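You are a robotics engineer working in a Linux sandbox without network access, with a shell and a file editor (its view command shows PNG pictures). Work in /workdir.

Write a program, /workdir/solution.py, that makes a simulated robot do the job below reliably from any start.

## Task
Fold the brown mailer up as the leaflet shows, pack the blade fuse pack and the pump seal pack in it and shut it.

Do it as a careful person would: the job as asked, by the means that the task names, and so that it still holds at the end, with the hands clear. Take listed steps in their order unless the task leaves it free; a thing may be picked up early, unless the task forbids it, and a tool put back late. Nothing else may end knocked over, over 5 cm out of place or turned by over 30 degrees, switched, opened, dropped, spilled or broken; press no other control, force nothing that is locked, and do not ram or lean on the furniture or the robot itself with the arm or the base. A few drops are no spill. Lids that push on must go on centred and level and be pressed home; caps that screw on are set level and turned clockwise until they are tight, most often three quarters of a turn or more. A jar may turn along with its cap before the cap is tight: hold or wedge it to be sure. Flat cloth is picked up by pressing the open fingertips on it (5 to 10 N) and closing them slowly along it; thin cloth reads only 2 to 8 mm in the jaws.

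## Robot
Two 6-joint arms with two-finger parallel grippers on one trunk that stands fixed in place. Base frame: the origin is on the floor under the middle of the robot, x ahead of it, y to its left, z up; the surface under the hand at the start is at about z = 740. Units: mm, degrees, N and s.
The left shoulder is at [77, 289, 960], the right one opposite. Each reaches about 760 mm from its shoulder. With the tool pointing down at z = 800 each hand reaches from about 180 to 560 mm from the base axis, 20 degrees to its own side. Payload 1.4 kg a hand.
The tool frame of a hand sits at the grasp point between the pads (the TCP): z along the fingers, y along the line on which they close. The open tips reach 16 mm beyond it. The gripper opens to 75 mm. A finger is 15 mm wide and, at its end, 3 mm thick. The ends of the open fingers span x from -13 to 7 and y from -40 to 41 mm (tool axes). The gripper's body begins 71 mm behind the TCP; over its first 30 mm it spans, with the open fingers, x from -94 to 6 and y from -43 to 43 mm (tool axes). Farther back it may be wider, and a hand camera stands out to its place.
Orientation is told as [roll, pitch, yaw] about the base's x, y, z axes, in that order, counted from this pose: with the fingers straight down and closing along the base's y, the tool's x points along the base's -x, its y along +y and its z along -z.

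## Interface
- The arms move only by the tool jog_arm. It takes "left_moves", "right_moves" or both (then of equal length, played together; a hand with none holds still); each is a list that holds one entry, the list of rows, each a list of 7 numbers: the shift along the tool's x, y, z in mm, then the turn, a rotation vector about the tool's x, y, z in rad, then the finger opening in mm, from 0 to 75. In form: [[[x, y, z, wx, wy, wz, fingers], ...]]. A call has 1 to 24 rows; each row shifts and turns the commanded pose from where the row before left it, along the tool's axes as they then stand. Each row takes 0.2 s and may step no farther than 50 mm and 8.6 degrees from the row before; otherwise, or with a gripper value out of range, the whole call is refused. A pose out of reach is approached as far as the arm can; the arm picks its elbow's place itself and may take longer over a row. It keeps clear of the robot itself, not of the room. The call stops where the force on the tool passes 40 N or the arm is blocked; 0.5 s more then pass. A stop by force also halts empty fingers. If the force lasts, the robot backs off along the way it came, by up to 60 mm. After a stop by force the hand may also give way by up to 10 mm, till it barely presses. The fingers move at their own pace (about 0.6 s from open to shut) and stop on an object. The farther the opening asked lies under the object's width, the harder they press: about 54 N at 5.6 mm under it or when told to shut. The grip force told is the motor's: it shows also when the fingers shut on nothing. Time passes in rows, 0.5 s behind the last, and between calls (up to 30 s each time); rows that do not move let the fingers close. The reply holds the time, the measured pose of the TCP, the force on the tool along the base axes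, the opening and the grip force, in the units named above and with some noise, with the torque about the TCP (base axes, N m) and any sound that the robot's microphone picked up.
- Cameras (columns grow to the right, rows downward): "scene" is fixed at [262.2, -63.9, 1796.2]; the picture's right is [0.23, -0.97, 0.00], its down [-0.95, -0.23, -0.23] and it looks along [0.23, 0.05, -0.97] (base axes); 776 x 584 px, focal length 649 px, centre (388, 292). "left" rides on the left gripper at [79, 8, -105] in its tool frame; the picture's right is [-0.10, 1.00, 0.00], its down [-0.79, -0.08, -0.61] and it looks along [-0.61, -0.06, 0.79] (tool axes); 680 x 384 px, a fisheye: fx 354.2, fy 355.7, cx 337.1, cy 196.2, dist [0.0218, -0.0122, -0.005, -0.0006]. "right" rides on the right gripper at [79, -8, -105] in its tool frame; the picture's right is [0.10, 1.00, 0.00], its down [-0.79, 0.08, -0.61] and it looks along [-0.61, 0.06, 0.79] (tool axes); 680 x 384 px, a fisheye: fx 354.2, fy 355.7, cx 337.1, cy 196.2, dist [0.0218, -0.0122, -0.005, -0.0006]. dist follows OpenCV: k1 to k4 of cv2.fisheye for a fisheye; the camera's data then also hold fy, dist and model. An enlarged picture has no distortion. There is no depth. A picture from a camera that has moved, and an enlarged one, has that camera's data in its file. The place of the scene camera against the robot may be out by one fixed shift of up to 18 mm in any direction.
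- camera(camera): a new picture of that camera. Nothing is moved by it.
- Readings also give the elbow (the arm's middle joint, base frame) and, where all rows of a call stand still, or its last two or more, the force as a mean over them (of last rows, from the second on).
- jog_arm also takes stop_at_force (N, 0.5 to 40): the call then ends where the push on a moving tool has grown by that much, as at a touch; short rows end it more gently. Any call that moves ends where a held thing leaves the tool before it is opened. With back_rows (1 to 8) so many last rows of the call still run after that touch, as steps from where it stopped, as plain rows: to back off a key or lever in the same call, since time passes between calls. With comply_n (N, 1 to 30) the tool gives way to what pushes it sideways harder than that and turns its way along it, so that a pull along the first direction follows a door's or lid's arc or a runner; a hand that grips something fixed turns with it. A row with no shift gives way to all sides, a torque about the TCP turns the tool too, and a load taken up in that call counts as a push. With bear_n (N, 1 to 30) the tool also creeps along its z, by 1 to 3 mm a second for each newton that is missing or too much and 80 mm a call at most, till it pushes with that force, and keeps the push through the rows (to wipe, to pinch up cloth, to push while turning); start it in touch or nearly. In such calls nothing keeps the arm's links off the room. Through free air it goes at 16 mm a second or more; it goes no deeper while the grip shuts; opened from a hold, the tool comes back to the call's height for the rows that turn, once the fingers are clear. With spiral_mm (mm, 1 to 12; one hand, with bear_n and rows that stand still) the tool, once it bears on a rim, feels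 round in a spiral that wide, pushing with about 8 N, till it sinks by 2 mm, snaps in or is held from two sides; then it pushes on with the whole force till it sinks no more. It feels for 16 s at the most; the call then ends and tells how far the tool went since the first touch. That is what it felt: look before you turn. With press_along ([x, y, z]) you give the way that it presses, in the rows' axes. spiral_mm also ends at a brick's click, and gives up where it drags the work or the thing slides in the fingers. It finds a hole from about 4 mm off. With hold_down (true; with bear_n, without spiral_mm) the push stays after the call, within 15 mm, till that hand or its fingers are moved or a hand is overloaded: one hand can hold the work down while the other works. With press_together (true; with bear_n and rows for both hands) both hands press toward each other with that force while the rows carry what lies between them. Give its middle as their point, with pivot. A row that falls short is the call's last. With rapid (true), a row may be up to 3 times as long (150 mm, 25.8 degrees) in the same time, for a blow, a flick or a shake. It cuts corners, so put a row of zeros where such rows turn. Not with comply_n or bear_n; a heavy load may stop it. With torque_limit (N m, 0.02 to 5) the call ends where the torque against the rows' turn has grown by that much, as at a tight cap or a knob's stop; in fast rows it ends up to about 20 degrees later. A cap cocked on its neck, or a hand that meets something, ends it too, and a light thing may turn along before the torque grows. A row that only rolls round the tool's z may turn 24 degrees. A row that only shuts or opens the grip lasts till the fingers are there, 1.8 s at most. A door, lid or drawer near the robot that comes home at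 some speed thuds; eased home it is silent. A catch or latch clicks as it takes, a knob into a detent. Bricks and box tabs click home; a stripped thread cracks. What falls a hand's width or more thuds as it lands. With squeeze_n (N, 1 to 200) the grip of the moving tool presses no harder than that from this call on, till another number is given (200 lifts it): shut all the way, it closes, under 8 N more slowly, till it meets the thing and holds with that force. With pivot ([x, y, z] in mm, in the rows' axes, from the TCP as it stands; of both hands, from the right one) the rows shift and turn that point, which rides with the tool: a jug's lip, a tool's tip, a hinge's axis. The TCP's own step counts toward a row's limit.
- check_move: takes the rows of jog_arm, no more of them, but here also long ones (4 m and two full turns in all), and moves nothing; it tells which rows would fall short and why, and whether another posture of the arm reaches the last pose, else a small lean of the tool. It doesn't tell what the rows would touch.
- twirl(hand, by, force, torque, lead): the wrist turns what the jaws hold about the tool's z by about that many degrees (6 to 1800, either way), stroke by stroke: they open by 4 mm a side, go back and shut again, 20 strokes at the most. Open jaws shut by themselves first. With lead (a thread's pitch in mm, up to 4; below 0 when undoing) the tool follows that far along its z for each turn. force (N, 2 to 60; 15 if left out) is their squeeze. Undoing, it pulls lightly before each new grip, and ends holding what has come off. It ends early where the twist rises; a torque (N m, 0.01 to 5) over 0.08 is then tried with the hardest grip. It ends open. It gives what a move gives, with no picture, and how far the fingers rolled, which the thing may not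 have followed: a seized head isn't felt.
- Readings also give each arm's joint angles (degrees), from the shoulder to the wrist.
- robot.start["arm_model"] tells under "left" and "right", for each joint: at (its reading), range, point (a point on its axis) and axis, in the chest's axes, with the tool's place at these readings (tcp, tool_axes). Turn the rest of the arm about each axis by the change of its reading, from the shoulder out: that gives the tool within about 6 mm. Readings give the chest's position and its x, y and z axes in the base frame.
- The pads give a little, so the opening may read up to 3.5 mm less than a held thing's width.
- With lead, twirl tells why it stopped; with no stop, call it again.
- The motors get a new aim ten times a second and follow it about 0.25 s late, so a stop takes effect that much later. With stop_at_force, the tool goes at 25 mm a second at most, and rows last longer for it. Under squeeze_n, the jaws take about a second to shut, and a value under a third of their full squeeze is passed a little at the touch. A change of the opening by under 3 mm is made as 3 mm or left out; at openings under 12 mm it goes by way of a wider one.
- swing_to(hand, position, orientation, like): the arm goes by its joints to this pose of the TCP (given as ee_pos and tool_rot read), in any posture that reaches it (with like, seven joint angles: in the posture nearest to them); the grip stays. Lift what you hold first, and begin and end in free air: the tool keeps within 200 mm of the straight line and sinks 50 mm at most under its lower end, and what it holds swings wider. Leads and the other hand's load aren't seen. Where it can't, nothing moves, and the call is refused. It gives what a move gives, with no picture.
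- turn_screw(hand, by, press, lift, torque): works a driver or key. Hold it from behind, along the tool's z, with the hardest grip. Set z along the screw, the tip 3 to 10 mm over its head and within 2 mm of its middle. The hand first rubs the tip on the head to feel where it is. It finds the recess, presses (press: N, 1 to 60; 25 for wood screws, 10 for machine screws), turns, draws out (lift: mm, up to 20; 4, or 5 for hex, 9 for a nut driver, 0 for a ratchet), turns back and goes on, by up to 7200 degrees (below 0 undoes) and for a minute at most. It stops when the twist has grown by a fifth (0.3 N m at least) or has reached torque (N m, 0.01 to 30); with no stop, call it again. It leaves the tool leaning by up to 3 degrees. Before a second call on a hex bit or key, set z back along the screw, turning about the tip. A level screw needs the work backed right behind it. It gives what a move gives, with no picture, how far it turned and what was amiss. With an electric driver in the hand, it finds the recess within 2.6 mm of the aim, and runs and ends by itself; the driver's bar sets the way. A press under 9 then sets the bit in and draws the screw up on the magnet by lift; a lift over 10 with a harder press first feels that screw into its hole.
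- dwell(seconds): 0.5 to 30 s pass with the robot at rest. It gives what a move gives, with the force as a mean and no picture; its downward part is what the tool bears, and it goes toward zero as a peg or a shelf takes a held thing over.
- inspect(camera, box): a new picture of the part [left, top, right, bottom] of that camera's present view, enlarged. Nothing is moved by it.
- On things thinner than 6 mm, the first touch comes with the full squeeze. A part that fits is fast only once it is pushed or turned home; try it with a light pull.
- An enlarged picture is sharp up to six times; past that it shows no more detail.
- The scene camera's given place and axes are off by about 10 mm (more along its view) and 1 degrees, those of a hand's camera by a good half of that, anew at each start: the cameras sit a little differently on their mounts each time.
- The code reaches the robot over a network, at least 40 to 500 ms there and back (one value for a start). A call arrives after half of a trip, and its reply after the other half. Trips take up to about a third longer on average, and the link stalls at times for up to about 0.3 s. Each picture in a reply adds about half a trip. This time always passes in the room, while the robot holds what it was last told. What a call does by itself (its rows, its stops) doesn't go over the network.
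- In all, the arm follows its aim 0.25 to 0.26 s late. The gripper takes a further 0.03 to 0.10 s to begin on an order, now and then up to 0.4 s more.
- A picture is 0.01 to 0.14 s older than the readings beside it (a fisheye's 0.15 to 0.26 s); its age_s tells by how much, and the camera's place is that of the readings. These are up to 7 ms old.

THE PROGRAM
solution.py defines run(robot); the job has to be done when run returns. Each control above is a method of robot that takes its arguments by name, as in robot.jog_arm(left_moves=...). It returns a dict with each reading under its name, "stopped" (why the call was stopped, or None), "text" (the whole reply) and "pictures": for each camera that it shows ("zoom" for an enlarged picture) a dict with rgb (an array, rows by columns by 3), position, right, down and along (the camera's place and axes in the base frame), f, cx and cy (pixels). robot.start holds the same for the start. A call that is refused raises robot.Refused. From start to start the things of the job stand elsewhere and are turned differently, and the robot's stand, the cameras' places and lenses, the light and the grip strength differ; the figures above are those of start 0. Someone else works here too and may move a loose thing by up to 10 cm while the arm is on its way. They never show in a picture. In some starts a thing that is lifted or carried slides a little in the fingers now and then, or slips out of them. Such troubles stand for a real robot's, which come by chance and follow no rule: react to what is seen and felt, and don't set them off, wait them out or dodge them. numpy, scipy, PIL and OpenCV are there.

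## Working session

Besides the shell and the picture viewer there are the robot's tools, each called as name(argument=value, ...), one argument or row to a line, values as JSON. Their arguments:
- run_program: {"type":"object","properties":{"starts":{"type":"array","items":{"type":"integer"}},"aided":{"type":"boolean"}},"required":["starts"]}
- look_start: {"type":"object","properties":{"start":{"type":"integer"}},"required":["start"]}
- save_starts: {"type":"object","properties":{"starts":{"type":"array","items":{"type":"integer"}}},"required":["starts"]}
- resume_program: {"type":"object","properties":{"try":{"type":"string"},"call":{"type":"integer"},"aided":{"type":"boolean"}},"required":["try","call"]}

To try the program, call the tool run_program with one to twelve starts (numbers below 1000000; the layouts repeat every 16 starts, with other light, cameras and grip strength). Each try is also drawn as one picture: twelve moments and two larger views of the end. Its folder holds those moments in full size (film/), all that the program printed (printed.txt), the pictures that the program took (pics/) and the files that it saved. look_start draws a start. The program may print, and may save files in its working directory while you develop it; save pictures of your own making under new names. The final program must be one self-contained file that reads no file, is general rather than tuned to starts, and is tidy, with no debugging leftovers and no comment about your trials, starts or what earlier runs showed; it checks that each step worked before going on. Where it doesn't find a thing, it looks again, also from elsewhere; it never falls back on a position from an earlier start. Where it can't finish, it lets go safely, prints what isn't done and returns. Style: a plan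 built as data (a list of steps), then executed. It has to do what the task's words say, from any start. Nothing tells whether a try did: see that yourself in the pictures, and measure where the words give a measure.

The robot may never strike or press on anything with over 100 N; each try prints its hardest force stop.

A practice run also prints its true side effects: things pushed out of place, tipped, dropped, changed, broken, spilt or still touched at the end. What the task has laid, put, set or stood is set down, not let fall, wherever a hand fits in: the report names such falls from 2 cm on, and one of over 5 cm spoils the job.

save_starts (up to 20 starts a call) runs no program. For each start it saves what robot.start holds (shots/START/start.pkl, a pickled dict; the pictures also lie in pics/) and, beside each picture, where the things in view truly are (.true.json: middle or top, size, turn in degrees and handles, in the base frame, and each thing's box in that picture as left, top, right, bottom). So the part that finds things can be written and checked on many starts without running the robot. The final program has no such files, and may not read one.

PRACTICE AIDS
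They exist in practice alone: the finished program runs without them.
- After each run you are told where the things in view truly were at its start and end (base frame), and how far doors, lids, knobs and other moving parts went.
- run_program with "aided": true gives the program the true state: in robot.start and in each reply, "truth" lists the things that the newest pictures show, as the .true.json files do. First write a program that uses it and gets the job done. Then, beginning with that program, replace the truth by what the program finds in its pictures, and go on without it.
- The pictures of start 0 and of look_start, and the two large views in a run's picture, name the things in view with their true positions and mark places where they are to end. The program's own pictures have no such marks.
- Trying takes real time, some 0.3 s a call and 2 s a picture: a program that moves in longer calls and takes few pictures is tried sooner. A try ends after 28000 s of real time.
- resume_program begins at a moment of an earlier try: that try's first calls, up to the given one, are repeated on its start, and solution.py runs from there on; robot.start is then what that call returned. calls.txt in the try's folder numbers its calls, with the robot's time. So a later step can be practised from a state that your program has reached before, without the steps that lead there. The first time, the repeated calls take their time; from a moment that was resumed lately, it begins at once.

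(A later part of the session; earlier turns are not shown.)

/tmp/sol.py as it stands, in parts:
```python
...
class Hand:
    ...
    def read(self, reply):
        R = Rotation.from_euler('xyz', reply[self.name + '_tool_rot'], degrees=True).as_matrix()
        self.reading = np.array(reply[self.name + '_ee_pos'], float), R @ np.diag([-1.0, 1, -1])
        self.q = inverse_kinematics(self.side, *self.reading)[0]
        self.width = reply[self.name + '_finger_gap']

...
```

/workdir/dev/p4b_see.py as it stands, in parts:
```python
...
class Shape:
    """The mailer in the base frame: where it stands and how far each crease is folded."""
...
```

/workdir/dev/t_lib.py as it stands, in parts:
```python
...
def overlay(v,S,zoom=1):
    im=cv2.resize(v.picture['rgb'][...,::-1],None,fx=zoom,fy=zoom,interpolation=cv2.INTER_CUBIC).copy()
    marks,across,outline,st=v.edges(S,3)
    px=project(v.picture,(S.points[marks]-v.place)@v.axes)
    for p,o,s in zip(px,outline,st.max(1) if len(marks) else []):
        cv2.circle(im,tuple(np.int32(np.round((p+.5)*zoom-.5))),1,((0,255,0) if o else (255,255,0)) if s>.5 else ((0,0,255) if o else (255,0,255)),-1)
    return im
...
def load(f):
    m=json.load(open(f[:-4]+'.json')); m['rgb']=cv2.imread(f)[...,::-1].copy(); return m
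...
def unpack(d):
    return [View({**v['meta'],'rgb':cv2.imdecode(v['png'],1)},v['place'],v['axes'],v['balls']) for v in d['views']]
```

run_program(
  starts=[3,7,9,6,1,13,8,11],
  aided=true,
)

```text
start 3: the program ran to its end; ended at 963 s after 447 calls; force stops 0; side effects: spares box front is still touched; picture: runs/076_start3/film.png
truly, at the start (base frame, mm): brown mailer middle [467.0, -24.0, 741.0], turned -118.0 degrees; blade fuse pack middle [490.0, 350.0, 749.0], turned 86.0 degrees; brown mailer inside top [471.0, -26.0, 743.0], turned -118.0 degrees; pump seal pack middle [501.0, -398.0, 749.0], turned -61.0 degrees; brown mailer right inner wall middle [375.0, -200.0, 741.0], turned to 0.0 degrees (shut 90.0, open 0.0); brown mailer right wall top middle [391.0, -170.0, 741.0], turned to 0.0 degrees (shut 90.0, open 0.0); brown mailer right outer wall middle [407.0, -139.0, 741.0], turned to -0.0 degrees (shut 90.0, open 0.0); brown mailer right front ear middle [335.0, -90.0, 741.0], turned to -0.0 degrees (shut 90.0, open 0.0); brown mailer left front ear middle [446.0, 123.0, 741.0], turned to -0.0 degrees (shut 90.0, open 0.0); brown mailer right back ear middle [488.0, -170.0, 741.0], turned to 0.0 degrees (shut 90.0, open 0.0); brown mailer front wall middle [390.0, 17.0, 741.0], turned to 0.0 degrees (shut 90.0, open 0.0); brown mailer left outer wall middle [528.0, 91.0, 741.0], turned to -0.0 degrees (shut 90.0, open 0.0); brown mailer left wall top middle [544.0, 122.0, 741.0], turned to 0.0 degrees (shut 90.0, open 0.0); brown mailer left inner wall middle [560.0, 153.0, 741.0], turned to 0.0 degrees (shut 90.0, open 0.0); brown mailer right lid wing middle [571.0, -203.0, 741.0], turned to 0.0 degrees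 (shut 90.0, open 0.0); brown mailer back wall middle [546.0, -65.0, 741.0], turned to -0.0 degrees (shut 90.0, open 0.0)
truly, at the end (base frame, mm): brown mailer middle [370.0, 1.0, 741.0], turned -90.0 degrees; blade fuse pack middle [490.0, 350.0, 749.0], turned 86.0 degrees; brown mailer inside top [374.0, 1.0, 743.0], turned -90.0 degrees; pump seal pack middle [501.0, -398.0, 749.0], turned -61.0 degrees; brown mailer right wall top middle [369.0, -94.0, 804.0], turned to 91.8 degrees (shut 90.0, open 0.0); brown mailer right inner wall middle [369.0, -91.0, 773.0], turned to 87.5 degrees (shut 90.0, open 0.0); brown mailer right outer wall middle [369.0, -98.0, 773.0], turned to 89.6 degrees (shut 90.0, open 0.0); brown mailer front wall middle [314.0, 1.0, 773.0], turned to 91.2 degrees (shut 90.0, open 0.0); brown mailer right back ear middle [401.0, -95.0, 772.0], turned to 89.5 degrees (shut 90.0, open 0.0); brown mailer left inner wall middle [371.0, 190.0, 786.0], turned to 1.3 degrees (shut 90.0, open 0.0); brown mailer left lid wing middle [424.0, 111.0, 860.0], turned to 0.2 degrees (shut 90.0, open 0.0); brown mailer left wall top middle [371.0, 159.0, 770.0], turned to 1.3 degrees (shut 90.0, open 0.0); brown mailer back wall middle [427.0, 0.0, 773.0], turned to 88.1 degrees (shut 90.0, open 0.0); brown mailer right lid wing middle [422.0, -110.0, 860.0], turned to 1.3 degrees (shut 90.0, open 0.0); brown mailer lid middle [423.0, 0.0, 859.0], turned to 6.9 degrees (shut 90.0, open 0.0); brown mailer left outer wall middle [371.0, 128.0, 755.0], turned to 25.1 degrees (shut 90.0, open 0.0)
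truly, parts that move: brown mailer right inner wall turns from 90 (shut) to 0 (open) degrees: 0 at the start, -0.1 to 111.4 on the way, 87.5 at the end; brown mailer right wall top turns from 90 (shut) to 0 (open) degrees: 0 at the start, -0.3 to 91.9 on the way, 91.8 at the end; brown mailer right outer wall turns from 90 (shut) to 0 (open) degrees: -0 at the start, -0 to 90.6 on the way, 89.6 at the end; brown mailer right front ear turns from 90 (shut) to 0 (open) degrees: -0 at the start, -12.2 to 157 on the way, 89.5 at the end; brown mailer left front ear turns from 90 (shut) to 0 (open) degrees: -0 at the start, -12.2 to 159.1 on the way, 94.8 at the end; brown mailer right back ear turns from 90 (shut) to 0 (open) degrees: 0 at the start, -7.6 to 150.7 on the way, 89.5 at the end; brown mailer front wall turns from 90 (shut) to 0 (open) degrees: 0 at the start, -0.1 to 142.2 on the way, 91.2 at the end; brown mailer left outer wall turns from 90 (shut) to 0 (open) degrees: -0 at the start, -0 to 56.9 on the way, 25.1 at the end
FAILED 20 lift the left side call 447: could not lift the left side | ['eBL=83 oL=1', 'oL=-3 wR=-0', 'oL=-3', 'oL=-3']
steps 0 3++ 4 6 7 8 9 10 11 12 13 14 15 16 17 18 19 20+++  t=962

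start 7: the program ran to its end; ended at 493 s after 221 calls; force stops 0; side effects: spares box left inner is still touched; picture: runs/076_start7/film.png
truly, at the start (base frame, mm): brown mailer middle [473.0, -67.0, 741.0], turned -80.0 degrees; blade fuse pack middle [517.0, 267.0, 749.0], turned -96.0 degrees; brown mailer inside top [477.0, -67.0, 743.0], turned -80.0 degrees; pump seal pack middle [526.0, -492.0, 749.0], turned -83.0 degrees; brown mailer left front ear middle [366.0, 35.0, 741.0], turned to -0.0 degrees (shut 90.0, open 0.0); brown mailer right front ear middle [410.0, -201.0, 741.0], turned to -0.0 degrees (shut 90.0, open 0.0); brown mailer front wall middle [387.0, -83.0, 741.0], turned to 0.0 degrees (shut 90.0, open 0.0); brown mailer left wall top middle [444.0, 95.0, 741.0], turned to 0.0 degrees (shut 90.0, open 0.0); brown mailer left outer wall middle [450.0, 60.0, 741.0], turned to -0.0 degrees (shut 90.0, open 0.0); brown mailer left inner wall middle [437.0, 128.0, 741.0], turned to 0.0 degrees (shut 90.0, open 0.0); brown mailer right outer wall middle [497.0, -195.0, 741.0], turned to -0.0 degrees (shut 90.0, open 0.0); brown mailer right wall top middle [503.0, -230.0, 741.0], turned to 0.0 degrees (shut 90.0, open 0.0); brown mailer right inner wall middle [509.0, -263.0, 741.0], turned to 0.0 degrees (shut 90.0, open 0.0); brown mailer left back ear middle [537.0, 66.0, 741.0], turned to 0.0 degrees (shut 90.0, open 0.0); brown mailer right back ear middle [580.0, -170.0, 741.0], turned to 0.0 degrees (shut 90.0, open 0.0); brown mailer back wall middle [560.0, -51.0, 741.0], turned to -0.0 degrees (shut 90.0, open 0.0)
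truly, at the end (base frame, mm): brown mailer middle [382.0, -1.0, 742.0], turned -87.0 degrees; blade fuse pack middle [517.0, 267.0, 749.0], turned -96.0 degrees; brown mailer inside top [386.0, -1.0, 743.0], turned -87.0 degrees; pump seal pack middle [526.0, -492.0, 749.0], turned -83.0 degrees; brown mailer left inner wall middle [372.0, 198.0, 741.0], turned to 0.4 degrees (shut 90.0, open 0.0); brown mailer left wall top middle [374.0, 164.0, 741.0], turned to -0.3 degrees (shut 90.0, open 0.0); brown mailer left outer wall middle [376.0, 129.0, 742.0], turned to 0.0 degrees (shut 90.0, open 0.0); brown mailer left front ear middle [316.0, 116.0, 771.0], turned to -0.9 degrees (shut 90.0, open 0.0); brown mailer left back ear middle [445.0, 122.0, 769.0], turned to -1.1 degrees (shut 90.0, open 0.0); brown mailer right front ear middle [328.0, -124.0, 771.0], turned to -0.9 degrees (shut 90.0, open 0.0); brown mailer right inner wall middle [391.0, -200.0, 742.0], turned to 0.1 degrees (shut 90.0, open 0.0); brown mailer right wall top middle [389.0, -166.0, 742.0], turned to 0.1 degrees (shut 90.0, open 0.0); brown mailer left lid wing middle [475.0, 114.0, 852.0], turned to 0.1 degrees (shut 90.0, open 0.0); brown mailer right lid wing middle [485.0, -107.0, 852.0], turned to 1.4 degrees (shut 90.0, open 0.0); brown mailer right outer wall middle [388.0, -131.0, 742.0], turned to -0.0 degrees (shut 90.0, open 0.0); brown mailer right back ear middle [458.0, -117.0, 768.0], turned to -3.9 degrees (shut 90.0, open 0.0)
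truly, parts that move: brown mailer left front ear turns from 90 (shut) to 0 (open) degrees: -0 at the start, -11.3 to -0 on the way, -0.9 at the end; brown mailer right front ear turns from 90 (shut) to 0 (open) degrees: -0 at the start, -11.3 to 0.1 on the way, -0.9 at the end; brown mailer front wall turns from 90 (shut) to 0 (open) degrees: 0 at the start, -1.8 to 141.8 on the way, 84.4 at the end; brown mailer left wall top turns from 90 (shut) to 0 (open) degrees: 0 at the start, -0.4 to 0.1 on the way, -0.3 at the end; brown mailer left outer wall turns from 90 (shut) to 0 (open) degrees: -0 at the start, -0.2 to 1.5 on the way, 0 at the end; brown mailer left inner wall turns from 90 (shut) to 0 (open) degrees: 0 at the start, 0 to 0.5 on the way, 0.4 at the end; brown mailer right outer wall turns from 90 (shut) to 0 (open) degrees: -0 at the start, -0 to 1.1 on the way, -0 at the end; brown mailer right wall top turns from 90 (shut) to 0 (open) degrees: 0 at the start, 0 to 0.1 on the way, 0.1 at the end
  >>#167 right hand out of reach, approached as far as the arm can: row 18 (row 18: joint 4 at its end (1 is at the shoulder); short by 6.0 mm and 3.0 degrees)
  >>#186 right hand out of reach, approached as far as the arm can: row 19 (row 19: joint 4 at its end (1 is at the shoulder); short by 5.0 mm and 3.0 degrees)
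  >>#204 right hand out of reach, approached as far as the arm can: row 19 (row 19: joint 4 at its end (1 is at the shoulder); short by 5.0 mm and 3.0 degrees)
FAILED 9 fold the right back ear in call 221: could not fold the right back ear in | ['B=70 eBR=-4', 'eBR=-3', 'B=65 eBR=-2']
steps 0 3+ 4 6 7 8 9++  t=492

start 9: the program ran to its end; ended at 836 s after 437 calls; force stops 1, the hardest at 49 N; side effects: none; picture: runs/076_start9/film.png
truly, at the start (base frame, mm): brown mailer middle [486.0, 45.0, 741.0], turned -151.0 degrees; blade fuse pack middle [458.0, 309.0, 749.0], turned -114.0 degrees; brown mailer inside top [488.0, 41.0, 743.0], turned -151.0 degrees; pump seal pack middle [454.0, -340.0, 749.0], turned -109.0 degrees; brown mailer right inner wall middle [311.0, -51.0, 741.0], turned to 0.0 degrees (shut 90.0, open 0.0); brown mailer right front ear middle [339.0, 63.0, 741.0], turned to -0.0 degrees (shut 90.0, open 0.0); brown mailer right wall top middle [341.0, -34.0, 741.0], turned to 0.0 degrees (shut 90.0, open 0.0); brown mailer right outer wall middle [372.0, -17.0, 741.0], turned to -0.0 degrees (shut 90.0, open 0.0); brown mailer right back ear middle [422.0, -89.0, 741.0], turned to 0.0 degrees (shut 90.0, open 0.0); brown mailer front wall middle [444.0, 122.0, 741.0], turned to 0.0 degrees (shut 90.0, open 0.0); brown mailer right lid wing middle [473.0, -161.0, 741.0], turned to 0.0 degrees (shut 90.0, open 0.0); brown mailer back wall middle [528.0, -32.0, 741.0], turned to -0.0 degrees (shut 90.0, open 0.0); brown mailer left front ear middle [549.0, 179.0, 741.0], turned to -0.0 degrees (shut 90.0, open 0.0); brown mailer lid middle [570.0, -108.0, 741.0], turned to -0.0 degrees (shut 90.0, open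 0.0); brown mailer left outer wall middle [600.0, 107.0, 741.0], turned to -0.0 degrees (shut 90.0, open 0.0); brown mailer tuck flap middle [609.0, -181.0, 741.0], turned to -0.0 degrees (shut 90.0, open 0.0)
truly, at the end (base frame, mm): brown mailer middle [376.0, 13.0, 741.0], turned -98.0 degrees; blade fuse pack middle [469.0, 370.0, 749.0], turned 178.0 degrees; brown mailer inside top [380.0, 13.0, 743.0], turned -98.0 degrees; pump seal pack middle [450.0, -399.0, 749.0], turned 178.0 degrees; brown mailer right wall top middle [357.0, -122.0, 795.0], turned to 45.2 degrees (shut 90.0, open 0.0); brown mailer right inner wall middle [361.0, -92.0, 807.0], turned to 66.1 degrees (shut 90.0, open 0.0); brown mailer left lid wing middle [458.0, 113.0, 859.0], turned to 0.3 degrees (shut 90.0, open 0.0); brown mailer right lid wing middle [427.0, -105.0, 859.0], turned to 1.4 degrees (shut 90.0, open 0.0); brown mailer left inner wall middle [404.0, 210.0, 742.0], turned to 0.2 degrees (shut 90.0, open 0.0); brown mailer right outer wall middle [360.0, -103.0, 766.0], turned to 51.8 degrees (shut 90.0, open 0.0); brown mailer left wall top middle [399.0, 177.0, 742.0], turned to -0.1 degrees (shut 90.0, open 0.0); brown mailer left front ear middle [356.0, 114.0, 774.0], turned to 84.8 degrees (shut 90.0, open 0.0); brown mailer right front ear middle [329.0, -74.0, 774.0], turned to 93.6 degrees (shut 90.0, open 0.0); brown mailer left outer wall middle [394.0, 142.0, 742.0], turned to 0.1 degrees (shut 90.0, open 0.0); brown mailer left back ear middle [425.0, 104.0, 775.0], turned to 86.3 degrees (shut 90.0, open 0.0); brown mailer right back ear middle [398.0, -86.0, 775.0], turned to 89.0 degrees (shut 90.0, open 0.0)
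truly, parts that move: brown mailer right inner wall turns from 90 (shut) to 0 (open) degrees: 0 at the start, 0 to 112.2 on the way, 66.1 at the end; brown mailer right front ear turns from 90 (shut) to 0 (open) degrees: -0 at the start, -11.7 to 156.3 on the way, 93.6 at the end; brown mailer right wall top turns from 90 (shut) to 0 (open) degrees: 0 at the start, -0.3 to 79.4 on the way, 45.2 at the end; brown mailer right outer wall turns from 90 (shut) to 0 (open) degrees: -0 at the start, -0 to 90.5 on the way, 51.8 at the end; brown mailer right back ear turns from 90 (shut) to 0 (open) degrees: 0 at the start, -7.7 to 151 on the way, 89 at the end; brown mailer front wall turns from 90 (shut) to 0 (open) degrees: 0 at the start, -0.1 to 142 on the way, 85 at the end; brown mailer right lid wing turns from 90 (shut) to 0 (open) degrees: 0 at the start, 0 to 10.5 on the way, 1.4 at the end; brown mailer back wall turns from 90 (shut) to 0 (open) degrees: -0 at the start, -0 to 96.3 on the way, 82.6 at the end
  >>#85 left hand out of reach, approached as far as the arm can: row 6 (row 6: joint 4 at its end (1 is at the shoulder); short by 5.0 mm and 1.0 degrees)
  >>#94 stopped in row 7 (right hand): the arm was blocked (hand on something outside); the commanded pose is now the measured one
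  >>#97 right hand out of reach, approached as far as the arm can: row 7 (row 7: joint 4 at its end (1 is at the shoulder); short by 19.0 mm and 0.0 degrees)
  >>#107 stopped in row 18 (left hand): the arm was blocked (hand on something outside); the commanded pose is now the measured one
  >>#174 right hand out of reach, approached as far as the arm can: row 2 (row 2: joint 4 at its end (1 is at the shoulder); short by 11.0 mm and 0.0 degrees)
  >>#416 stopped in row 6 (right hand): the force on the tool passed its limit at 49 N (the readings are from after the stop); the commanded pose is now the measured one
FAILED 19 lock the right side wall call 437: could not lock the right side wall | ['eFR=100(89) eBR=96(87) oR=50(52) tR=61(44) iR=95(66)', 'eFR=100(94) eBR=96(89) oR=50 tR=57(45) iR=98(66)', 'eBL=85 eFR=100(94) eBR=96(89) oR=50 tR=53(45) iR=102(66)']
steps 0 1 2 3++++ 4 6 7 8 9 10 11 12 13 14 15 16 17 18 19++  t=835

start 6: the program ran to its end; ended at 517 s after 263 calls; force stops 0; side effects: spares box right inner is still touched; picture: runs/076_start6/film.png
truly, at the start (base frame, mm): brown mailer middle [321.0, -76.0, 741.0], turned -93.0 degrees; blade fuse pack middle [345.0, 234.0, 749.0], turned 136.0 degrees; brown mailer inside top [325.0, -76.0, 743.0], turned -93.0 degrees; pump seal pack middle [405.0, -422.0, 749.0], turned -58.0 degrees; brown mailer left front ear middle [242.0, 48.0, 741.0], turned to -0.0 degrees (shut 90.0, open 0.0); brown mailer left outer wall middle [329.0, 54.0, 741.0], turned to -0.0 degrees (shut 90.0, open 0.0); brown mailer left wall top middle [331.0, 88.0, 741.0], turned to 0.0 degrees (shut 90.0, open 0.0); brown mailer front wall middle [234.0, -71.0, 741.0], turned to 0.0 degrees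 (shut 90.0, open 0.0); brown mailer right inner wall middle [310.0, -275.0, 741.0], turned to 0.0 degrees (shut 90.0, open 0.0); brown mailer right wall top middle [312.0, -241.0, 741.0], turned to 0.0 degrees (shut 90.0, open 0.0); brown mailer left inner wall middle [333.0, 123.0, 741.0], turned to 0.0 degrees (shut 90.0, open 0.0); brown mailer right outer wall middle [314.0, -206.0, 741.0], turned to -0.0 degrees (shut 90.0, open 0.0); brown mailer right back ear middle [401.0, -201.0, 741.0], turned to 0.0 degrees (shut 90.0, open 0.0); brown mailer left back ear middle [415.0, 39.0, 741.0], turned to 0.0 degrees (shut 90.0, open 0.0); brown mailer back wall middle [410.0, -81.0, 741.0], turned to -0.0 degrees (shut 90.0, open 0.0); brown mailer right lid wing middle [490.0, -196.0, 741.0], turned to 0.0 degrees (shut 90.0, open 0.0)
truly, at the end (base frame, mm): brown mailer middle [365.0, 6.0, 742.0], turned -89.0 degrees; blade fuse pack middle [461.0, 384.0, 749.0], turned -180.0 degrees; brown mailer inside top [369.0, 6.0, 743.0], turned -89.0 degrees; pump seal pack middle [405.0, -422.0, 749.0], turned -58.0 degrees; brown mailer right inner wall middle [371.0, -193.0, 741.0], turned to 0.2 degrees (shut 90.0, open 0.0); brown mailer right wall top middle [370.0, -159.0, 741.0], turned to -0.1 degrees (shut 90.0, open 0.0); brown mailer right outer wall middle [369.0, -124.0, 742.0], turned to -0.0 degrees (shut 90.0, open 0.0); brown mailer right front ear middle [333.0, -88.0, 774.0], turned to 92.7 degrees (shut 90.0, open 0.0); brown mailer right back ear middle [404.0, -86.0, 775.0], turned to 94.0 degrees (shut 90.0, open 0.0); brown mailer right lid wing middle [434.0, -102.0, 859.0], turned to 1.4 degrees (shut 90.0, open 0.0); brown mailer left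 lid wing middle [429.0, 118.0, 859.0], turned to 0.1 degrees (shut 90.0, open 0.0); brown mailer left inner wall middle [360.0, 205.0, 742.0], turned to 0.3 degrees (shut 90.0, open 0.0); brown mailer front wall middle [306.0, 5.0, 773.0], turned to 84.6 degrees (shut 90.0, open 0.0); brown mailer left wall top middle [361.0, 171.0, 742.0], turned to -0.3 degrees (shut 90.0, open 0.0); brown mailer back wall middle [426.0, 8.0, 773.0], turned to 82.0 degrees (shut 90.0, open 0.0); brown mailer left front ear middle [303.0, 125.0, 771.0], turned to -0.9 degrees (shut 90.0, open 0.0)
truly, parts that move: brown mailer left front ear turns from 90 (shut) to 0 (open) degrees: -0 at the start, -11.1 to -0 on the way, -0.9 at the end; brown mailer left outer wall turns from 90 (shut) to 0 (open) degrees: -0 at the start, -0.1 to 1.4 on the way, 0 at the end; brown mailer left wall top turns from 90 (shut) to 0 (open) degrees: 0 at the start, -0.3 to 0.2 on the way, -0.3 at the end; brown mailer front wall turns from 90 (shut) to 0 (open) degrees: 0 at the start, 0 to 141.7 on the way, 84.6 at the end; brown mailer right inner wall turns from 90 (shut) to 0 (open) degrees: 0 at the start, -0.1 to 0.2 on the way, 0.2 at the end; brown mailer right wall top turns from 90 (shut) to 0 (open) degrees: 0 at the start, -0.1 to 0.1 on the way, -0.1 at the end; brown mailer left inner wall turns from 90 (shut) to 0 (open) degrees: 0 at the start, 0 to 0.4 on the way, 0.3 at the end; brown mailer right outer wall turns from 90 (shut) to 0 (open) degrees: -0 at the start, -0 to 1 on the way, -0 at the end
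   #245 BAD 369,1,-89 d5,-2,-0 q0.06/28
   #255 BAD 368,-0,-89 d3,-6,-0 q0.18/46 eFR=98(93)
   #259 BAD 368,-0,-89 d3,-6,-0 q0.20/58 B=110(82) eFR=98(93)
   #263 BAD 368,-0,-89 d3,-6,-0 q0.11/34 B=110(82) eFR=98(93)
FAILED 13 fold the left back ear in call 263: the mailer does not look as it should | ['eFR=98(93)', 'eFR=98(93)', 'B=110(82) eFR=98(93)', 'B=110(82) eFR=98(93)']
steps 0 1 3+ 4 6 7 8 9 10 11 12 13  t=516

start 1: the program ran to its end; ended at 1315 s after 613 calls; force stops 0; side effects: none; picture: runs/076_start1/film.png
truly, at the start (base frame, mm): brown mailer middle [437.0, -188.0, 741.0], turned -92.0 degrees; blade fuse pack middle [407.0, 262.0, 749.0], turned 86.0 degrees; brown mailer inside top [441.0, -188.0, 743.0], turned -92.0 degrees; pump seal pack middle [399.0, -504.0, 749.0], turned -74.0 degrees; brown mailer right front ear middle [346.0, -304.0, 741.0], turned to -0.0 degrees (shut 90.0, open 0.0); brown mailer right wall top middle [430.0, -353.0, 741.0], turned to 0.0 degrees (shut 90.0, open 0.0); brown mailer right inner wall middle [429.0, -387.0, 741.0], turned to 0.0 degrees (shut 90.0, open 0.0); brown mailer right outer wall middle [432.0, -318.0, 741.0], turned to -0.0 degrees (shut 90.0, open 0.0); brown mailer front wall middle [350.0, -184.0, 741.0], turned to 0.0 degrees (shut 90.0, open 0.0); brown mailer right back ear middle [519.0, -311.0, 741.0], turned to 0.0 degrees (shut 90.0, open 0.0); brown mailer back wall middle [525.0, -192.0, 741.0], turned to -0.0 degrees (shut 90.0, open 0.0); brown mailer right lid wing middle [607.0, -305.0, 741.0], turned to 0.0 degrees (shut 90.0, open 0.0); brown mailer left front ear middle [356.0, -64.0, 741.0], turned to -0.0 degrees (shut 90.0, open 0.0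); brown mailer left outer wall middle [443.0, -58.0, 741.0], turned to -0.0 degrees (shut 90.0, open 0.0); brown mailer lid middle [612.0, -195.0, 741.0], turned to -0.0 degrees (shut 90.0, open 0.0); brown mailer left back ear middle [529.0, -72.0, 741.0], turned to 0.0 degrees (shut 90.0, open 0.0)
truly, at the end (base frame, mm): brown mailer middle [386.0, -7.0, 741.0], turned -94.0 degrees; brown mailer right wall top middle [379.0, -102.0, 805.0], turned to 86.4 degrees (shut 90.0, open 0.0); brown mailer left wall top middle [392.0, 88.0, 804.0], turned to 92.9 degrees (shut 90.0, open 0.0); brown mailer right front ear middle [347.0, -99.0, 772.0], turned to 89.5 degrees (shut 90.0, open 0.0); brown mailer left front ear middle [360.0, 90.0, 772.0], turned to 89.5 degrees (shut 90.0, open 0.0); brown mailer right outer wall middle [379.0, -105.0, 773.0], turned to 89.6 degrees (shut 90.0, open 0.0); brown mailer left outer wall middle [392.0, 92.0, 773.0], turned to 89.6 degrees (shut 90.0, open 0.0); brown mailer right inner wall middle [379.0, -98.0, 774.0], turned to 92.9 degrees (shut 90.0, open 0.0); brown mailer right lid wing middle [381.0, -91.0, 779.0], turned to 95.1 degrees (shut 90.0, open 0.0); brown mailer left inner wall middle [392.0, 85.0, 773.0], turned to 86.5 degrees (shut 90.0, open 0.0); brown mailer left lid wing middle [392.0, 79.0, 779.0], turned to 93.2 degrees (shut 90.0, open 0.0)
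truly, parts that move: brown mailer right front ear turns from 90 (shut) to 0 (open) degrees: -0 at the start, -12.2 to 151.9 on the way, 89.5 at the end; brown mailer right wall top turns from 90 (shut) to 0 (open) degrees: 0 at the start, -0.3 to 87.1 on the way, 86.4 at the end; brown mailer right inner wall turns from 90 (shut) to 0 (open) degrees: 0 at the start, -0.1 to 111.6 on the way, 92.9 at the end; brown mailer right outer wall turns from 90 (shut) to 0 (open) degrees: -0 at the start, -0 to 90.4 on the way, 89.6 at the end; brown mailer front wall turns from 90 (shut) to 0 (open) degrees: 0 at the start, 0 to 142.2 on the way, 89.2 at the end; brown mailer right back ear turns from 90 (shut) to 0 (open) degrees: 0 at the start, -7.7 to 151 on the way, 89.5 at the end; brown mailer back wall turns from 90 (shut) to 0 (open) degrees: -0 at the start, -0 to 97.3 on the way, 91.2 at the end; brown mailer right lid wing turns from 90 (shut) to 0 (open) degrees: 0 at the start, 0 to 158.9 on the way, 95.1 at the end
  >>#32 right hand out of reach, approached as far as the arm can: row 2 (row 2: joint 4 at its end (1 is at the shoulder); short by 7.0 mm and 1.0 degrees)
steps 0 1 3+ 4 6 7 8 9 10 11 12 13 14 15 16 17 18 19 20 21 22 23 24 25 26 27 28 29 30 31 DONE t=1315

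start 13: the program ran to its end; ended at 1344 s after 636 calls; force stops 0; side effects: none; picture: runs/076_start13/film.png
truly, at the start (base frame, mm): brown mailer middle [287.0, -42.0, 741.0], turned -86.0 degrees; blade fuse pack middle [302.0, 243.0, 749.0], turned -10.0 degrees; brown mailer inside top [291.0, -42.0, 743.0], turned -86.0 degrees; pump seal pack middle [314.0, -417.0, 749.0], turned -99.0 degrees; brown mailer left outer wall middle [278.0, 87.0, 741.0], turned to -0.0 degrees (shut 90.0, open 0.0); brown mailer left wall top middle [275.0, 122.0, 741.0], turned to 0.0 degrees (shut 90.0, open 0.0); brown mailer left front ear middle [192.0, 71.0, 741.0], turned to -0.0 degrees (shut 90.0, open 0.0); brown mailer right outer wall middle [296.0, -172.0, 741.0], turned to -0.0 degrees (shut 90.0, open 0.0); brown mailer right wall top middle [299.0, -207.0, 741.0], turned to 0.0 degrees (shut 90.0, open 0.0); brown mailer left back ear middle [365.0, 84.0, 741.0], turned to 0.0 degrees (shut 90.0, open 0.0); brown mailer left inner wall middle [273.0, 156.0, 741.0], turned to 0.0 degrees (shut 90.0, open 0.0); brown mailer right inner wall middle [301.0, -241.0, 741.0], turned to 0.0 degrees (shut 90.0, open 0.0); brown mailer right front ear middle [209.0, -168.0, 741.0], turned to -0.0 degrees (shut 90.0, open 0.0); brown mailer front wall middle [200.0, -49.0, 741.0], turned to 0.0 degrees (shut 90.0, open 0.0); brown mailer right back ear middle [382.0, -156.0, 741.0], turned to 0.0 degrees (shut 90.0, open 0.0); brown mailer back wall middle [375.0, -36.0, 741.0], turned to -0.0 degrees (shut 90.0, open 0.0)
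truly, at the end (base frame, mm): brown mailer middle [369.0, 3.0, 741.0], turned -91.0 degrees; brown mailer right wall top middle [367.0, -92.0, 804.0], turned to 92.7 degrees (shut 90.0, open 0.0); brown mailer left wall top middle [371.0, 98.0, 804.0], turned to 93.6 degrees (shut 90.0, open 0.0); brown mailer left front ear middle [340.0, 99.0, 772.0], turned to 89.5 degrees (shut 90.0, open 0.0); brown mailer right front ear middle [335.0, -92.0, 772.0], turned to 89.5 degrees (shut 90.0, open 0.0); brown mailer right outer wall middle [367.0, -96.0, 773.0], turned to 89.6 degrees (shut 90.0, open 0.0); brown mailer left outer wall middle [372.0, 101.0, 773.0], turned to 89.6 degrees (shut 90.0, open 0.0); brown mailer right inner wall middle [367.0, -89.0, 773.0], turned to 86.7 degrees (shut 90.0, open 0.0); brown mailer left inner wall middle [371.0, 94.0, 773.0], turned to 85.7 degrees (shut 90.0, open 0.0); brown mailer right lid wing middle [368.0, -82.0, 779.0], turned to 95.4 degrees (shut 90.0, open 0.0); brown mailer left lid wing middle [372.0, 88.0, 779.0], turned to 94.1 degrees (shut 90.0, open 0.0)
truly, parts that move: brown mailer left outer wall turns from 90 (shut) to 0 (open) degrees: -0 at the start, -0.1 to 90.4 on the way, 89.6 at the end; brown mailer left wall top turns from 90 (shut) to 0 (open) degrees: 0 at the start, -0.3 to 99.5 on the way, 93.6 at the end; brown mailer left front ear turns from 90 (shut) to 0 (open) degrees: -0 at the start, -11.1 to 148.5 on the way, 89.5 at the end; brown mailer right outer wall turns from 90 (shut) to 0 (open) degrees: -0 at the start, -0 to 90.5 on the way, 89.6 at the end; brown mailer right wall top turns from 90 (shut) to 0 (open) degrees: 0 at the start, -0.3 to 94 on the way, 92.7 at the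 end; brown mailer left back ear turns from 90 (shut) to 0 (open) degrees: 0 at the start, -8.1 to 149.1 on the way, 89.5 at the end; brown mailer left inner wall turns from 90 (shut) to 0 (open) degrees: 0 at the start, 0 to 107.1 on the way, 85.7 at the end; brown mailer right inner wall turns from 90 (shut) to 0 (open) degrees: 0 at the start, 0 to 111.3 on the way, 86.7 at the end
steps 0 1 3+ 4 6 7 8 9 10 11 12 13 14 15 16 17 18 19 20 21 22 23 24 25 26 27 28 29+ 30 31 DONE t=1344

start 8: the program ran to its end; ended at 1046 s after 575 calls; force stops 1, the hardest at 46 N; side effects: spares box front is still touched; picture: runs/076_start8/film.png
truly, at the start (base frame, mm): brown mailer middle [468.0, 72.0, 741.0], turned -58.0 degrees; blade fuse pack middle [467.0, 336.0, 749.0], turned 96.0 degrees; brown mailer inside top [472.0, 74.0, 743.0], turned -58.0 degrees; pump seal pack middle [496.0, -270.0, 749.0], turned -55.0 degrees; brown mailer left outer wall middle [400.0, 183.0, 741.0], turned to -0.0 degrees (shut 90.0, open 0.0); brown mailer left front ear middle [332.0, 129.0, 741.0], turned to -0.0 degrees (shut 90.0, open 0.0); brown mailer left wall top middle [382.0, 213.0, 741.0], turned to 0.0 degrees (shut 90.0, open 0.0); brown mailer left inner wall middle [364.0, 242.0, 741.0], turned to 0.0 degrees (shut 90.0, open 0.0); brown mailer left back ear middle [479.0, 220.0, 741.0], turned to 0.0 degrees (shut 90.0, open 0.0); brown mailer front wall middle [394.0, 26.0, 741.0], turned to 0.0 degrees (shut 90.0, open 0.0); brown mailer back wall middle [543.0, 119.0, 741.0], turned to -0.0 degrees (shut 90.0, open 0.0); brown mailer left lid wing middle [559.0, 258.0, 741.0], turned to 0.0 degrees (shut 90.0, open 0.0);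 brown mailer right front ear middle [457.0, -75.0, 741.0], turned to -0.0 degrees (shut 90.0, open 0.0); brown mailer lid middle [617.0, 164.0, 741.0], turned to -0.0 degrees (shut 90.0, open 0.0); brown mailer right outer wall middle [536.0, -38.0, 741.0], turned to -0.0 degrees (shut 90.0, open 0.0); brown mailer right back ear middle [605.0, 16.0, 741.0], turned to 0.0 degrees (shut 90.0, open 0.0)
truly, at the end (base frame, mm): brown mailer middle [366.0, -2.0, 742.0], turned -90.0 degrees; blade fuse pack middle [367.0, 32.0, 752.0], turned 179.0 degrees; brown mailer inside top [370.0, -2.0, 743.0], turned -90.0 degrees; pump seal pack middle [366.0, -34.0, 753.0], turned -1.0 degrees; brown mailer left wall top middle [366.0, 93.0, 804.0], turned to 93.2 degrees (shut 90.0, open 0.0); brown mailer left inner wall middle [366.0, 89.0, 773.0], turned to 86.1 degrees (shut 90.0, open 0.0); brown mailer front wall middle [309.0, -2.0, 773.0], turned to 90.2 degrees (shut 90.0, open 0.0); brown mailer left outer wall middle [366.0, 97.0, 773.0], turned to 89.6 degrees (shut 90.0, open 0.0); brown mailer left lid wing middle [396.0, 83.0, 858.0], turned to 95.2 degrees (shut 90.0, open 0.0); brown mailer back wall middle [422.0, -2.0, 773.0], turned to 89.8 degrees (shut 90.0, open 0.0); brown mailer lid middle [419.0, -2.0, 859.0], turned to 4.1 degrees (shut 90.0, open 0.0); brown mailer right front ear middle [334.0, -97.0, 772.0], turned to 89.5 degrees (shut 90.0, open 0.0); brown mailer right inner wall middle [365.0, -93.0, 773.0], turned to 85.9 degrees (shut 90.0, open 0.0); brown mailer right wall top middle [365.0, -97.0, 804.0], turned to 93.5 degrees (shut 90.0, open 0.0); brown mailer right outer wall middle [365.0, -101.0, 773.0], turned to 89.6 degrees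 (shut 90.0, open 0.0); brown mailer right lid wing middle [417.0, -113.0, 860.0], turned to 1.3 degrees (shut 90.0, open 0.0)
truly, parts that move: brown mailer left outer wall turns from 90 (shut) to 0 (open) degrees: -0 at the start, -0.1 to 90.4 on the way, 89.6 at the end; brown mailer left front ear turns from 90 (shut) to 0 (open) degrees: -0 at the start, -12.4 to 155.9 on the way, 89.5 at the end; brown mailer left wall top turns from 90 (shut) to 0 (open) degrees: 0 at the start, -0.3 to 98.3 on the way, 93.2 at the end; brown mailer left inner wall turns from 90 (shut) to 0 (open) degrees: 0 at the start, 0 to 110.6 on the way, 86.1 at the end; brown mailer left back ear turns from 90 (shut) to 0 (open) degrees: 0 at the start, -7.7 to 148.5 on the way, 89.5 at the end; brown mailer front wall turns from 90 (shut) to 0 (open) degrees: 0 at the start, -0.1 to 142.3 on the way, 90.2 at the end; brown mailer back wall turns from 90 (shut) to 0 (open) degrees: -0 at the start, -0 to 95.6 on the way, 89.8 at the end; brown mailer left lid wing turns from 90 (shut) to 0 (open) degrees: 0 at the start, -0.1 to 158.9 on the way, 95.2 at the end
  >>#70 right hand out of reach, approached as far as the arm can: row 5 (row 5: joint 4 at its end (1 is at the shoulder); short by 4.0 mm and 1.0 degrees)
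  >>#217 stopped in row 2 (right hand): the force on the tool passed its limit at 46 N (the readings are from after the stop); the commanded pose is now the measured one
  >>#239 right hand out of reach, approached as far as the arm can: row 11 (row 11: joint 6 at its end (1 is at the shoulder); short by 7.0 mm and 0.0 degrees)
   #545 BAD 362,-0,-90 d-5,2,0 q0.55/127 wL=57(95)
   #556 BAD 362,-1,-91 d-4,1,-1 q0.59/239
   #567 BAD 361,-1,-91 d-5,1,-1 q0.51/113
   #571 BAD 361,-1,-91 d-5,1,-1 q0.57/134
   #575 BAD 361,-1,-91 d-5,1,-1 q0.54/124
FAILED 27 crease the right wing call 575: the mailer does not look as it should | ['', '', '', '']
steps 0 2 3++ 4 6 7 8 9 10+ 11 12 13 14 15 16 17 18 19 20 21 22 23 24 25 26 27  t=1046

start 11: the program ran to its end; ended at 1310 s after 613 calls; force stops 0; side effects: none; picture: runs/076_start11/film.png
truly, at the start (base frame, mm): brown mailer middle [297.0, 18.0, 741.0], turned -97.0 degrees; blade fuse pack middle [356.0, 364.0, 749.0], turned -99.0 degrees; brown mailer inside top [301.0, 18.0, 743.0], turned -97.0 degrees; pump seal pack middle [293.0, -334.0, 749.0], turned -81.0 degrees; brown mailer right outer wall middle [282.0, -111.0, 741.0], turned to -0.0 degrees (shut 90.0, open 0.0); brown mailer right back ear middle [369.0, -111.0, 741.0], turned to 0.0 degrees (shut 90.0, open 0.0); brown mailer right wall top middle [278.0, -146.0, 741.0], turned to 0.0 degrees (shut 90.0, open 0.0); brown mailer right inner wall middle [274.0, -180.0, 741.0], turned to 0.0 degrees (shut 90.0, open 0.0); brown mailer right front ear middle [197.0, -91.0, 741.0], turned to -0.0 degrees (shut 90.0, open 0.0); brown mailer back wall middle [385.0, 8.0, 741.0], turned to -0.0 degrees (shut 90.0, open 0.0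); brown mailer left outer wall middle [313.0, 147.0, 741.0], turned to -0.0 degrees (shut 90.0, open 0.0); brown mailer left wall top middle [317.0, 182.0, 741.0], turned to 0.0 degrees (shut 90.0, open 0.0); brown mailer left inner wall middle [321.0, 216.0, 741.0], turned to 0.0 degrees (shut 90.0, open 0.0); brown mailer right lid wing middle [458.0, -112.0, 741.0], turned to 0.0 degrees (shut 90.0, open 0.0); brown mailer left front ear middle [225.0, 147.0, 741.0], turned to -0.0 degrees (shut 90.0, open 0.0); brown mailer front wall middle [210.0, 28.0, 741.0], turned to 0.0 degrees (shut 90.0, open 0.0)
truly, at the end (base frame, mm): brown mailer middle [377.0, -15.0, 741.0], turned -93.0 degrees; brown mailer right wall top middle [371.0, -110.0, 804.0], turned to 91.3 degrees (shut 90.0, open 0.0); brown mailer left wall top middle [382.0, 80.0, 805.0], turned to 89.4 degrees (shut 90.0, open 0.0); brown mailer right outer wall middle [371.0, -113.0, 773.0], turned to 89.6 degrees (shut 90.0, open 0.0); brown mailer left front ear middle [350.0, 82.0, 772.0], turned to 89.5 degrees (shut 90.0, open 0.0); brown mailer right inner wall middle [372.0, -106.0, 773.0], turned to 88.1 degrees (shut 90.0, open 0.0); brown mailer left outer wall middle [382.0, 84.0, 773.0], turned to 89.6 degrees (shut 90.0, open 0.0); brown mailer right lid wing middle [373.0, -100.0, 779.0], turned to 93.2 degrees (shut 90.0, open 0.0); brown mailer left inner wall middle [382.0, 77.0, 774.0], turned to 89.9 degrees (shut 90.0, open 0.0); brown mailer left lid wing middle [382.0, 70.0, 779.0], turned to 95.0 degrees (shut 90.0, open 0.0)
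truly, parts that move: brown mailer right outer wall turns from 90 (shut) to 0 (open) degrees: -0 at the start, -0 to 90.5 on the way, 89.6 at the end; brown mailer right back ear turns from 90 (shut) to 0 (open) degrees: 0 at the start, -7.6 to 150.1 on the way, 89.5 at the end; brown mailer right wall top turns from 90 (shut) to 0 (open) degrees: 0 at the start, -0.3 to 92.2 on the way, 91.3 at the end; brown mailer right inner wall turns from 90 (shut) to 0 (open) degrees: 0 at the start, 0 to 112.5 on the way, 88.1 at the end; brown mailer right front ear turns from 90 (shut) to 0 (open) degrees: -0 at the start, -11.7 to 154.4 on the way, 89.5 at the end; brown mailer back wall turns from 90 (shut) to 0 (open) degrees: -0 at the start, -0 to 98.5 on the way, 91.1 at the end; brown mailer left outer wall turns from 90 (shut) to 0 (open) degrees: -0 at the start, -0 to 90.4 on the way, 89.6 at the end; brown mailer left wall top turns from 90 (shut) to 0 (open) degrees: 0 at the start, -0.2 to 98.5 on the way, 89.4 at the end
steps 0 2 3+ 4 6 7 8 9 10 11 12 13 14 15 16 17 18 19 20 21 22 23 24 25 26 27 28 29 30 31 DONE t=1310
```

```bash
cd /workdir; for d in runs/076_*; do echo $d $(stat -c '%y' $d/ck_00.pkl | cut -c12-19) $(stat -c '%y' $d/log.txt | cut -c12-19) $(tail -1 $d/calls.txt); done; for s in 1 13 11; do echo == $s; sed -n '/^29 /,$p' runs/076_start$s/log.txt | grep -v '^      \.\|!!' | cut -c1-130; done
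```

```text
runs/076_start1 03:05:57 03:45:18 613 1315.3 s jog_arm
runs/076_start11 03:06:23 03:45:47 613 1309.9 s jog_arm
runs/076_start13 03:06:23 03:47:33 636 1343.7 s jog_arm
runs/076_start3 03:05:58 03:35:59 447 963.3 s camera
runs/076_start6 03:06:23 03:20:17 263 516.8 s camera
runs/076_start7 03:05:58 03:19:13 221 492.5 s camera
runs/076_start8 03:06:23 03:37:35 575 1046.0 s camera
runs/076_start9 03:05:58 03:29:18 437 835.5 s camera
== 1
29 fold the tuck flap call 551 t=1190
   #566 365,-1,-90 d-2,5,0 q0.91/167 tk=75(70) wL=101(93)
30 tilt the lid call 566 t=1222
   #573 363,-1,-90 d-3,5,1 q0.81/281 wL=95
   #584 369,2,-91 d-4,5,1 q0.91/297 lid=22 tk=73(70) wL=89(93) wR=90(95)
31 shut the lid call 584 t=1248
   #593 373,1,-92 d-5,4,-0 q0.69/86 lid=52 tk=107 wR=89(95)
   #597 378,2,-91 d-4,5,1 q0.81/106 lid=55(53) tk=111(114) wL=94 wR=88(95)
   #612 382,-1,-93 d-4,6,1 q0.94/292 lid=93 tk=90 wR=87(95)
== 13
29 fold the tuck flap call 563 t=1198
   #578 363,-3,-90 d-4,-4,-1 q0.84/162 tk=43 wL=109(94)
   #593 363,-3,-90 d-4,-4,-1 q0.81/151 tk=76(72) wL=109(94)
30 tilt the lid call 593 t=1258
   #600 362,-3,-91 d-5,-4,-1 q0.77/249 wL=107(94) wR=94
   #611 363,-1,-91 d-7,-3,-1 q0.84/256 lid=20 tk=74 wL=105(94)
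31 shut the lid call 611 t=1283
   #620 364,-1,-91 d-6,-3,-1 q0.82/113 lid=51 tk=110(112) wL=104(94)
   #635 364,-1,-92 d-5,-4,-1 q0.75/218 lid=91 tk=86 wL=104(94)
== 11
29 fold the tuck flap call 555 t=1192
   #570 362,-5,-90 d-9,8,1 q0.77/137 tk=81(73) wL=88(95) wR=107(93)
30 tilt the lid call 570 t=1223
   #577 363,-3,-90 d-8,10,2 q0.76/251 tk=79(73) wL=94 wR=99(93)
   #588 369,-2,-91 d-10,9,1 q0.88/275 lid=22 tk=75(73) wL=90(95) wR=90(93)
31 shut the lid call 588 t=1248
   #597 370,-2,-90 d-10,11,2 q0.88/130 lid=50 tk=110(113) wL=94
   #612 367,-4,-92 d-10,11,1 q0.78/240 lid=88(91) tk=89
```

```bash
cd /workdir; for s in 3 6 8; do echo == $s; grep -v '^      \.\|!!' runs/076_start$s/log.txt | cut -c1-150 | tail -32; done
```

```text
== 3
   #210 363,-2,-91 d-0,1,0 q0.86/275 F=78 eFR=90(94) wR=5(1)
11 straighten the back wall call 210 t=496
   #219 362,-2,-91 d-1,1,0 q0.90/246 B=82 eBL=-4(-1)
12 straighten the front wall call 219 t=512
   #227 362,-1,-91 d-1,2,0 q0.88/227 F=87
13 fold the left back ear in call 227 t=524
   #232 362,-1,-90 d-1,2,1 q0.80/348
   #236 364,1,-90 d-1,0,-0 q0.86/262 eFR=100(94) eBR=97(90)
   #253 364,0,-90 d-1,-1,-0 q0.92/293 B=72 eBL=83(86) eFR=102(94) eBR=98(90)
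14 fold the left front ear in call 253 t=584
   #270 364,-1,-90 d-1,-2,-0 q0.91/295 F=78 eFL=88(95) eFR=103(94) eBR=100(90)
15 straighten the back wall call 270 t=629
   #279 364,-0,-90 d-1,-1,-0 q0.95/278 B=81 eFR=103(94) eBR=99(90)
16 straighten the front wall call 279 t=645
   #287 364,-0,-90 d-1,-1,-0 q0.91/259 F=87 eFR=103(94) eBR=102(90)
17 lift the right side call 287 t=656
   #292 364,1,-90 d-1,-0,-0 q0.82/382 eBL=88 eFR=96 eBR=100(90) wR=0
   #297 362,2,-90 d-1,1,1 q0.80/261 F=91 eFL=96 eBL=100(86) eBR=92
   #317 362,2,-90 d-1,1,-0 q0.81/267 eFL=103(95) eBL=101(86) eBR=87 oR=22
18 roll the right side wall in call 317 t=712
  >>#336 stopped in row 6 (right hand): the held thing left the tool; the commanded pose is now the measured one
  >>#347 heard: click, click
   #353 377,22,-96 d-1,-2,-0 q0.85/321 lid=10 eFL=96 eBL=101(86) oR=91 tR=82(79) iR=98(100)
19 lock the right side wall call 353 t=771
   #360 376,23,-97 d-1,-1,0 q0.76/315 B=86 eBL=99(86) eFR=90 oR=90 tR=90 iR=90(87)
20 lift the left side call 360 t=786
   #367 367,1,-90 d-2,-1,-0 q0.80/167 eFL=91 eBL=87 wR=5(1)
   #387 367,1,-90 d-2,-0,-0 q0.76/164 eBL=83 oL=1
   #407 367,1,-90 d-2,0,-0 q0.78/163 oL=-3 wR=-0
   #427 367,1,-91 d-2,-0,-1 q0.66/167 oL=-3
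   #447 367,0,-91 d-3,-1,-1 q0.67/169 oL=-3
FAILED 20 lift the left side call 447: could not lift the left side | ['eBL=83 oL=1', 'oL=-3 wR=-0', 'oL=-3', 'oL=-3']
== 6
1 clear the blade fuse pack away call 45 t=73
2 clear the pump seal pack away call 64 t=103
3 slide the blank to the middle call 65 t=103
   #76 367,-12,-94 d4,-4,-1 q0.77/460
   #86 368,4,-89 d4,-4,-0 q0.79/473 eFR=-5(0) eBR=-4(0)
4 calibrate the arms there call 86 t=137
   cal [8, 8] 0.54
   #128 367,6,-89 d3,-2,-0 q0.92/456
5 square the blank call 128 t=212
6 lift the front and back walls call 128 t=212
   #133 369,5,-89 d5,-3,-0 q0.91/342
   #168 366,6,-89 d4,-1,0 q0.81/433 F=65 B=47
7 fold the back wall up call 168 t=300
   #172 368,3,-89 d4,0,-0 q0.93/300 eFR=-0
   #179 368,4,-89 d4,1,-0 q0.85/230 B=85
8 fold the front wall up call 179 t=345
   #186 368,4,-89 d4,1,-0 q0.83/241 F=85 lid=6
9 fold the right back ear in call 186 t=381
   #204 369,4,-90 d5,1,-1 q0.90/258 B=70 eBR=93
10 fold the right front ear in call 204 t=427
   #221 368,4,-89 d4,1,-0 q0.88/269 F=77 eFR=90(93)
11 straighten the back wall call 221 t=470
   #231 369,2,-89 d5,-1,-0 q0.66/111 B=106
12 straighten the front wall call 231 t=485
   #239 369,1,-89 d5,-2,-0 q0.73/115 F=85 B=110
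13 fold the left back ear in call 239 t=495
   #245 BAD 369,1,-89 d5,-2,-0 q0.06/28
   #249 368,-0,-89 d4,-3,-0 q0.61/181 eFR=98(93)
   #255 BAD 368,-0,-89 d3,-6,-0 q0.18/46 eFR=98(93)
   #259 BAD 368,-0,-89 d3,-6,-0 q0.20/58 B=110(82) eFR=98(93)
   #263 BAD 368,-0,-89 d3,-6,-0 q0.11/34 B=110(82) eFR=98(93)
FAILED 13 fold the left back ear in call 263: the mailer does not look as it should | ['eFR=98(93)', 'eFR=98(93)', 'B=110(82) eFR=98(93)', 'B=110(82) 
== 8
   #350 372,-7,-87 d-6,3,0 q0.74/226 eFL=101(93) eBL=104(89) eBR=83 oR=35
18 roll the right side wall in call 350 t=706
  >>#369 stopped in row 6 (right hand): the held thing left the tool; the commanded pose is now the measured one
   #386 385,15,-93 d-4,0,0 q0.86/354 F=86 eFL=95(93) eBL=100(89) eBR=83(90) oR=89 tR=83(75) iR=97(104)
19 lock the right side wall call 386 t=756
  >>#388 heard: click, click
   #393 383,17,-93 d-6,2,-0 q0.83/344 B=87 eBL=94(89) eBR=90 oR=90 tR=90(94) iR=90(86)
20 lift the left side call 393 t=769
   #400 364,-2,-90 d-5,1,0 tilt1 q0.76/211 lid=9(6) eFL=91
   #420 362,-6,-90 d-6,1,-0 q0.82/194 F=90 eBL=90 oL=21
21 roll the left side wall in call 420 t=816
  >>#443 heard: click, click
   #450 372,-31,-87 d-6,2,-1 q0.73/229 wL=4(0) oL=90 tL=75(80) iL=103(100)
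22 lock the left side wall call 450 t=859
   #457 372,-31,-86 d-6,2,-0 q0.80/246 lid=4 oL=90 tL=90(93) iL=90(86)
23 pack the blade fuse pack call 457 t=872
   #484 372,-33,-86 d-7,1,-0 q0.79/245 wL=-0
24 pack the pump seal pack call 487 t=914
   #512 372,-33,-86 d-7,1,-0 q0.82/263
25 crease the left wing call 513 t=948
   #520 363,0,-90 d-5,1,0 tilt1 q0.82/193
   #530 362,-0,-90 d-5,1,0 tilt1 q0.83/178 wL=57(59)
26 fold the left wing call 530 t=981
   #545 BAD 362,-0,-90 d-5,2,0 q0.55/127 wL=57(95)
   #548 362,-1,-91 d-5,2,-1 q0.63/137 wL=96
27 crease the right wing call 548 t=1021
   #556 BAD 362,-1,-91 d-4,1,-1 q0.59/239
   #560 361,-1,-91 d-5,1,-1 q0.61/248
   #567 BAD 361,-1,-91 d-5,1,-1 q0.51/113
   #571 BAD 361,-1,-91 d-5,1,-1 q0.57/134
   #575 BAD 361,-1,-91 d-5,1,-1 q0.54/124
FAILED 27 crease the right wing call 575: the mailer does not look as it should | ['', '', '', '']
```

```bash
cd /workdir; cat > dev/t_see.py <<'E'
"""overlay of the true shape on saved views: t_see.py pkl... -> /tmp/m.png"""
exec(open('/workdir/dev/t_lib.py').read())
rows=[]
for f in sys.argv[1:]:
    d=pickle.load(open(f,'rb')); V=unpack(d)[:3]; S=Shape(*d['after'])
    T=Shape(S.origin,S.yaw,{**S.angles,**d['ang']})
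    ims=[overlay(v,T,1) for v in V]; ims=[cv2.resize(i,None,fx=384/i.shape[0],fy=384/i.shape[0]) for i in ims]
    ims=[ims[0][:,:520]]+[i[:, 70:610] for i in ims[1:]]; r=np.hstack(ims)[:,:1600]; rows.append(np.pad(r,((0,0),(0,1600-r.shape[1]),(0,0))))
    print(f,d['expected'],len(d['views']))
im=np.vstack(rows); w=np.flatnonzero(im.any((0,2))).max()+1
cv2.imwrite('/tmp/m.png',im[:,:w])
E
python3 dev/t_see.py runs/076_start3/see_0387.pkl runs/076_start6/see_0231.pkl runs/076_start8/see_0567.pkl
```

```text
runs/076_start3/see_0387.pkl {'left outer': 24} 2
runs/076_start6/see_0231.pkl {'back': 83} 2
runs/076_start8/see_0567.pkl {} 3
```

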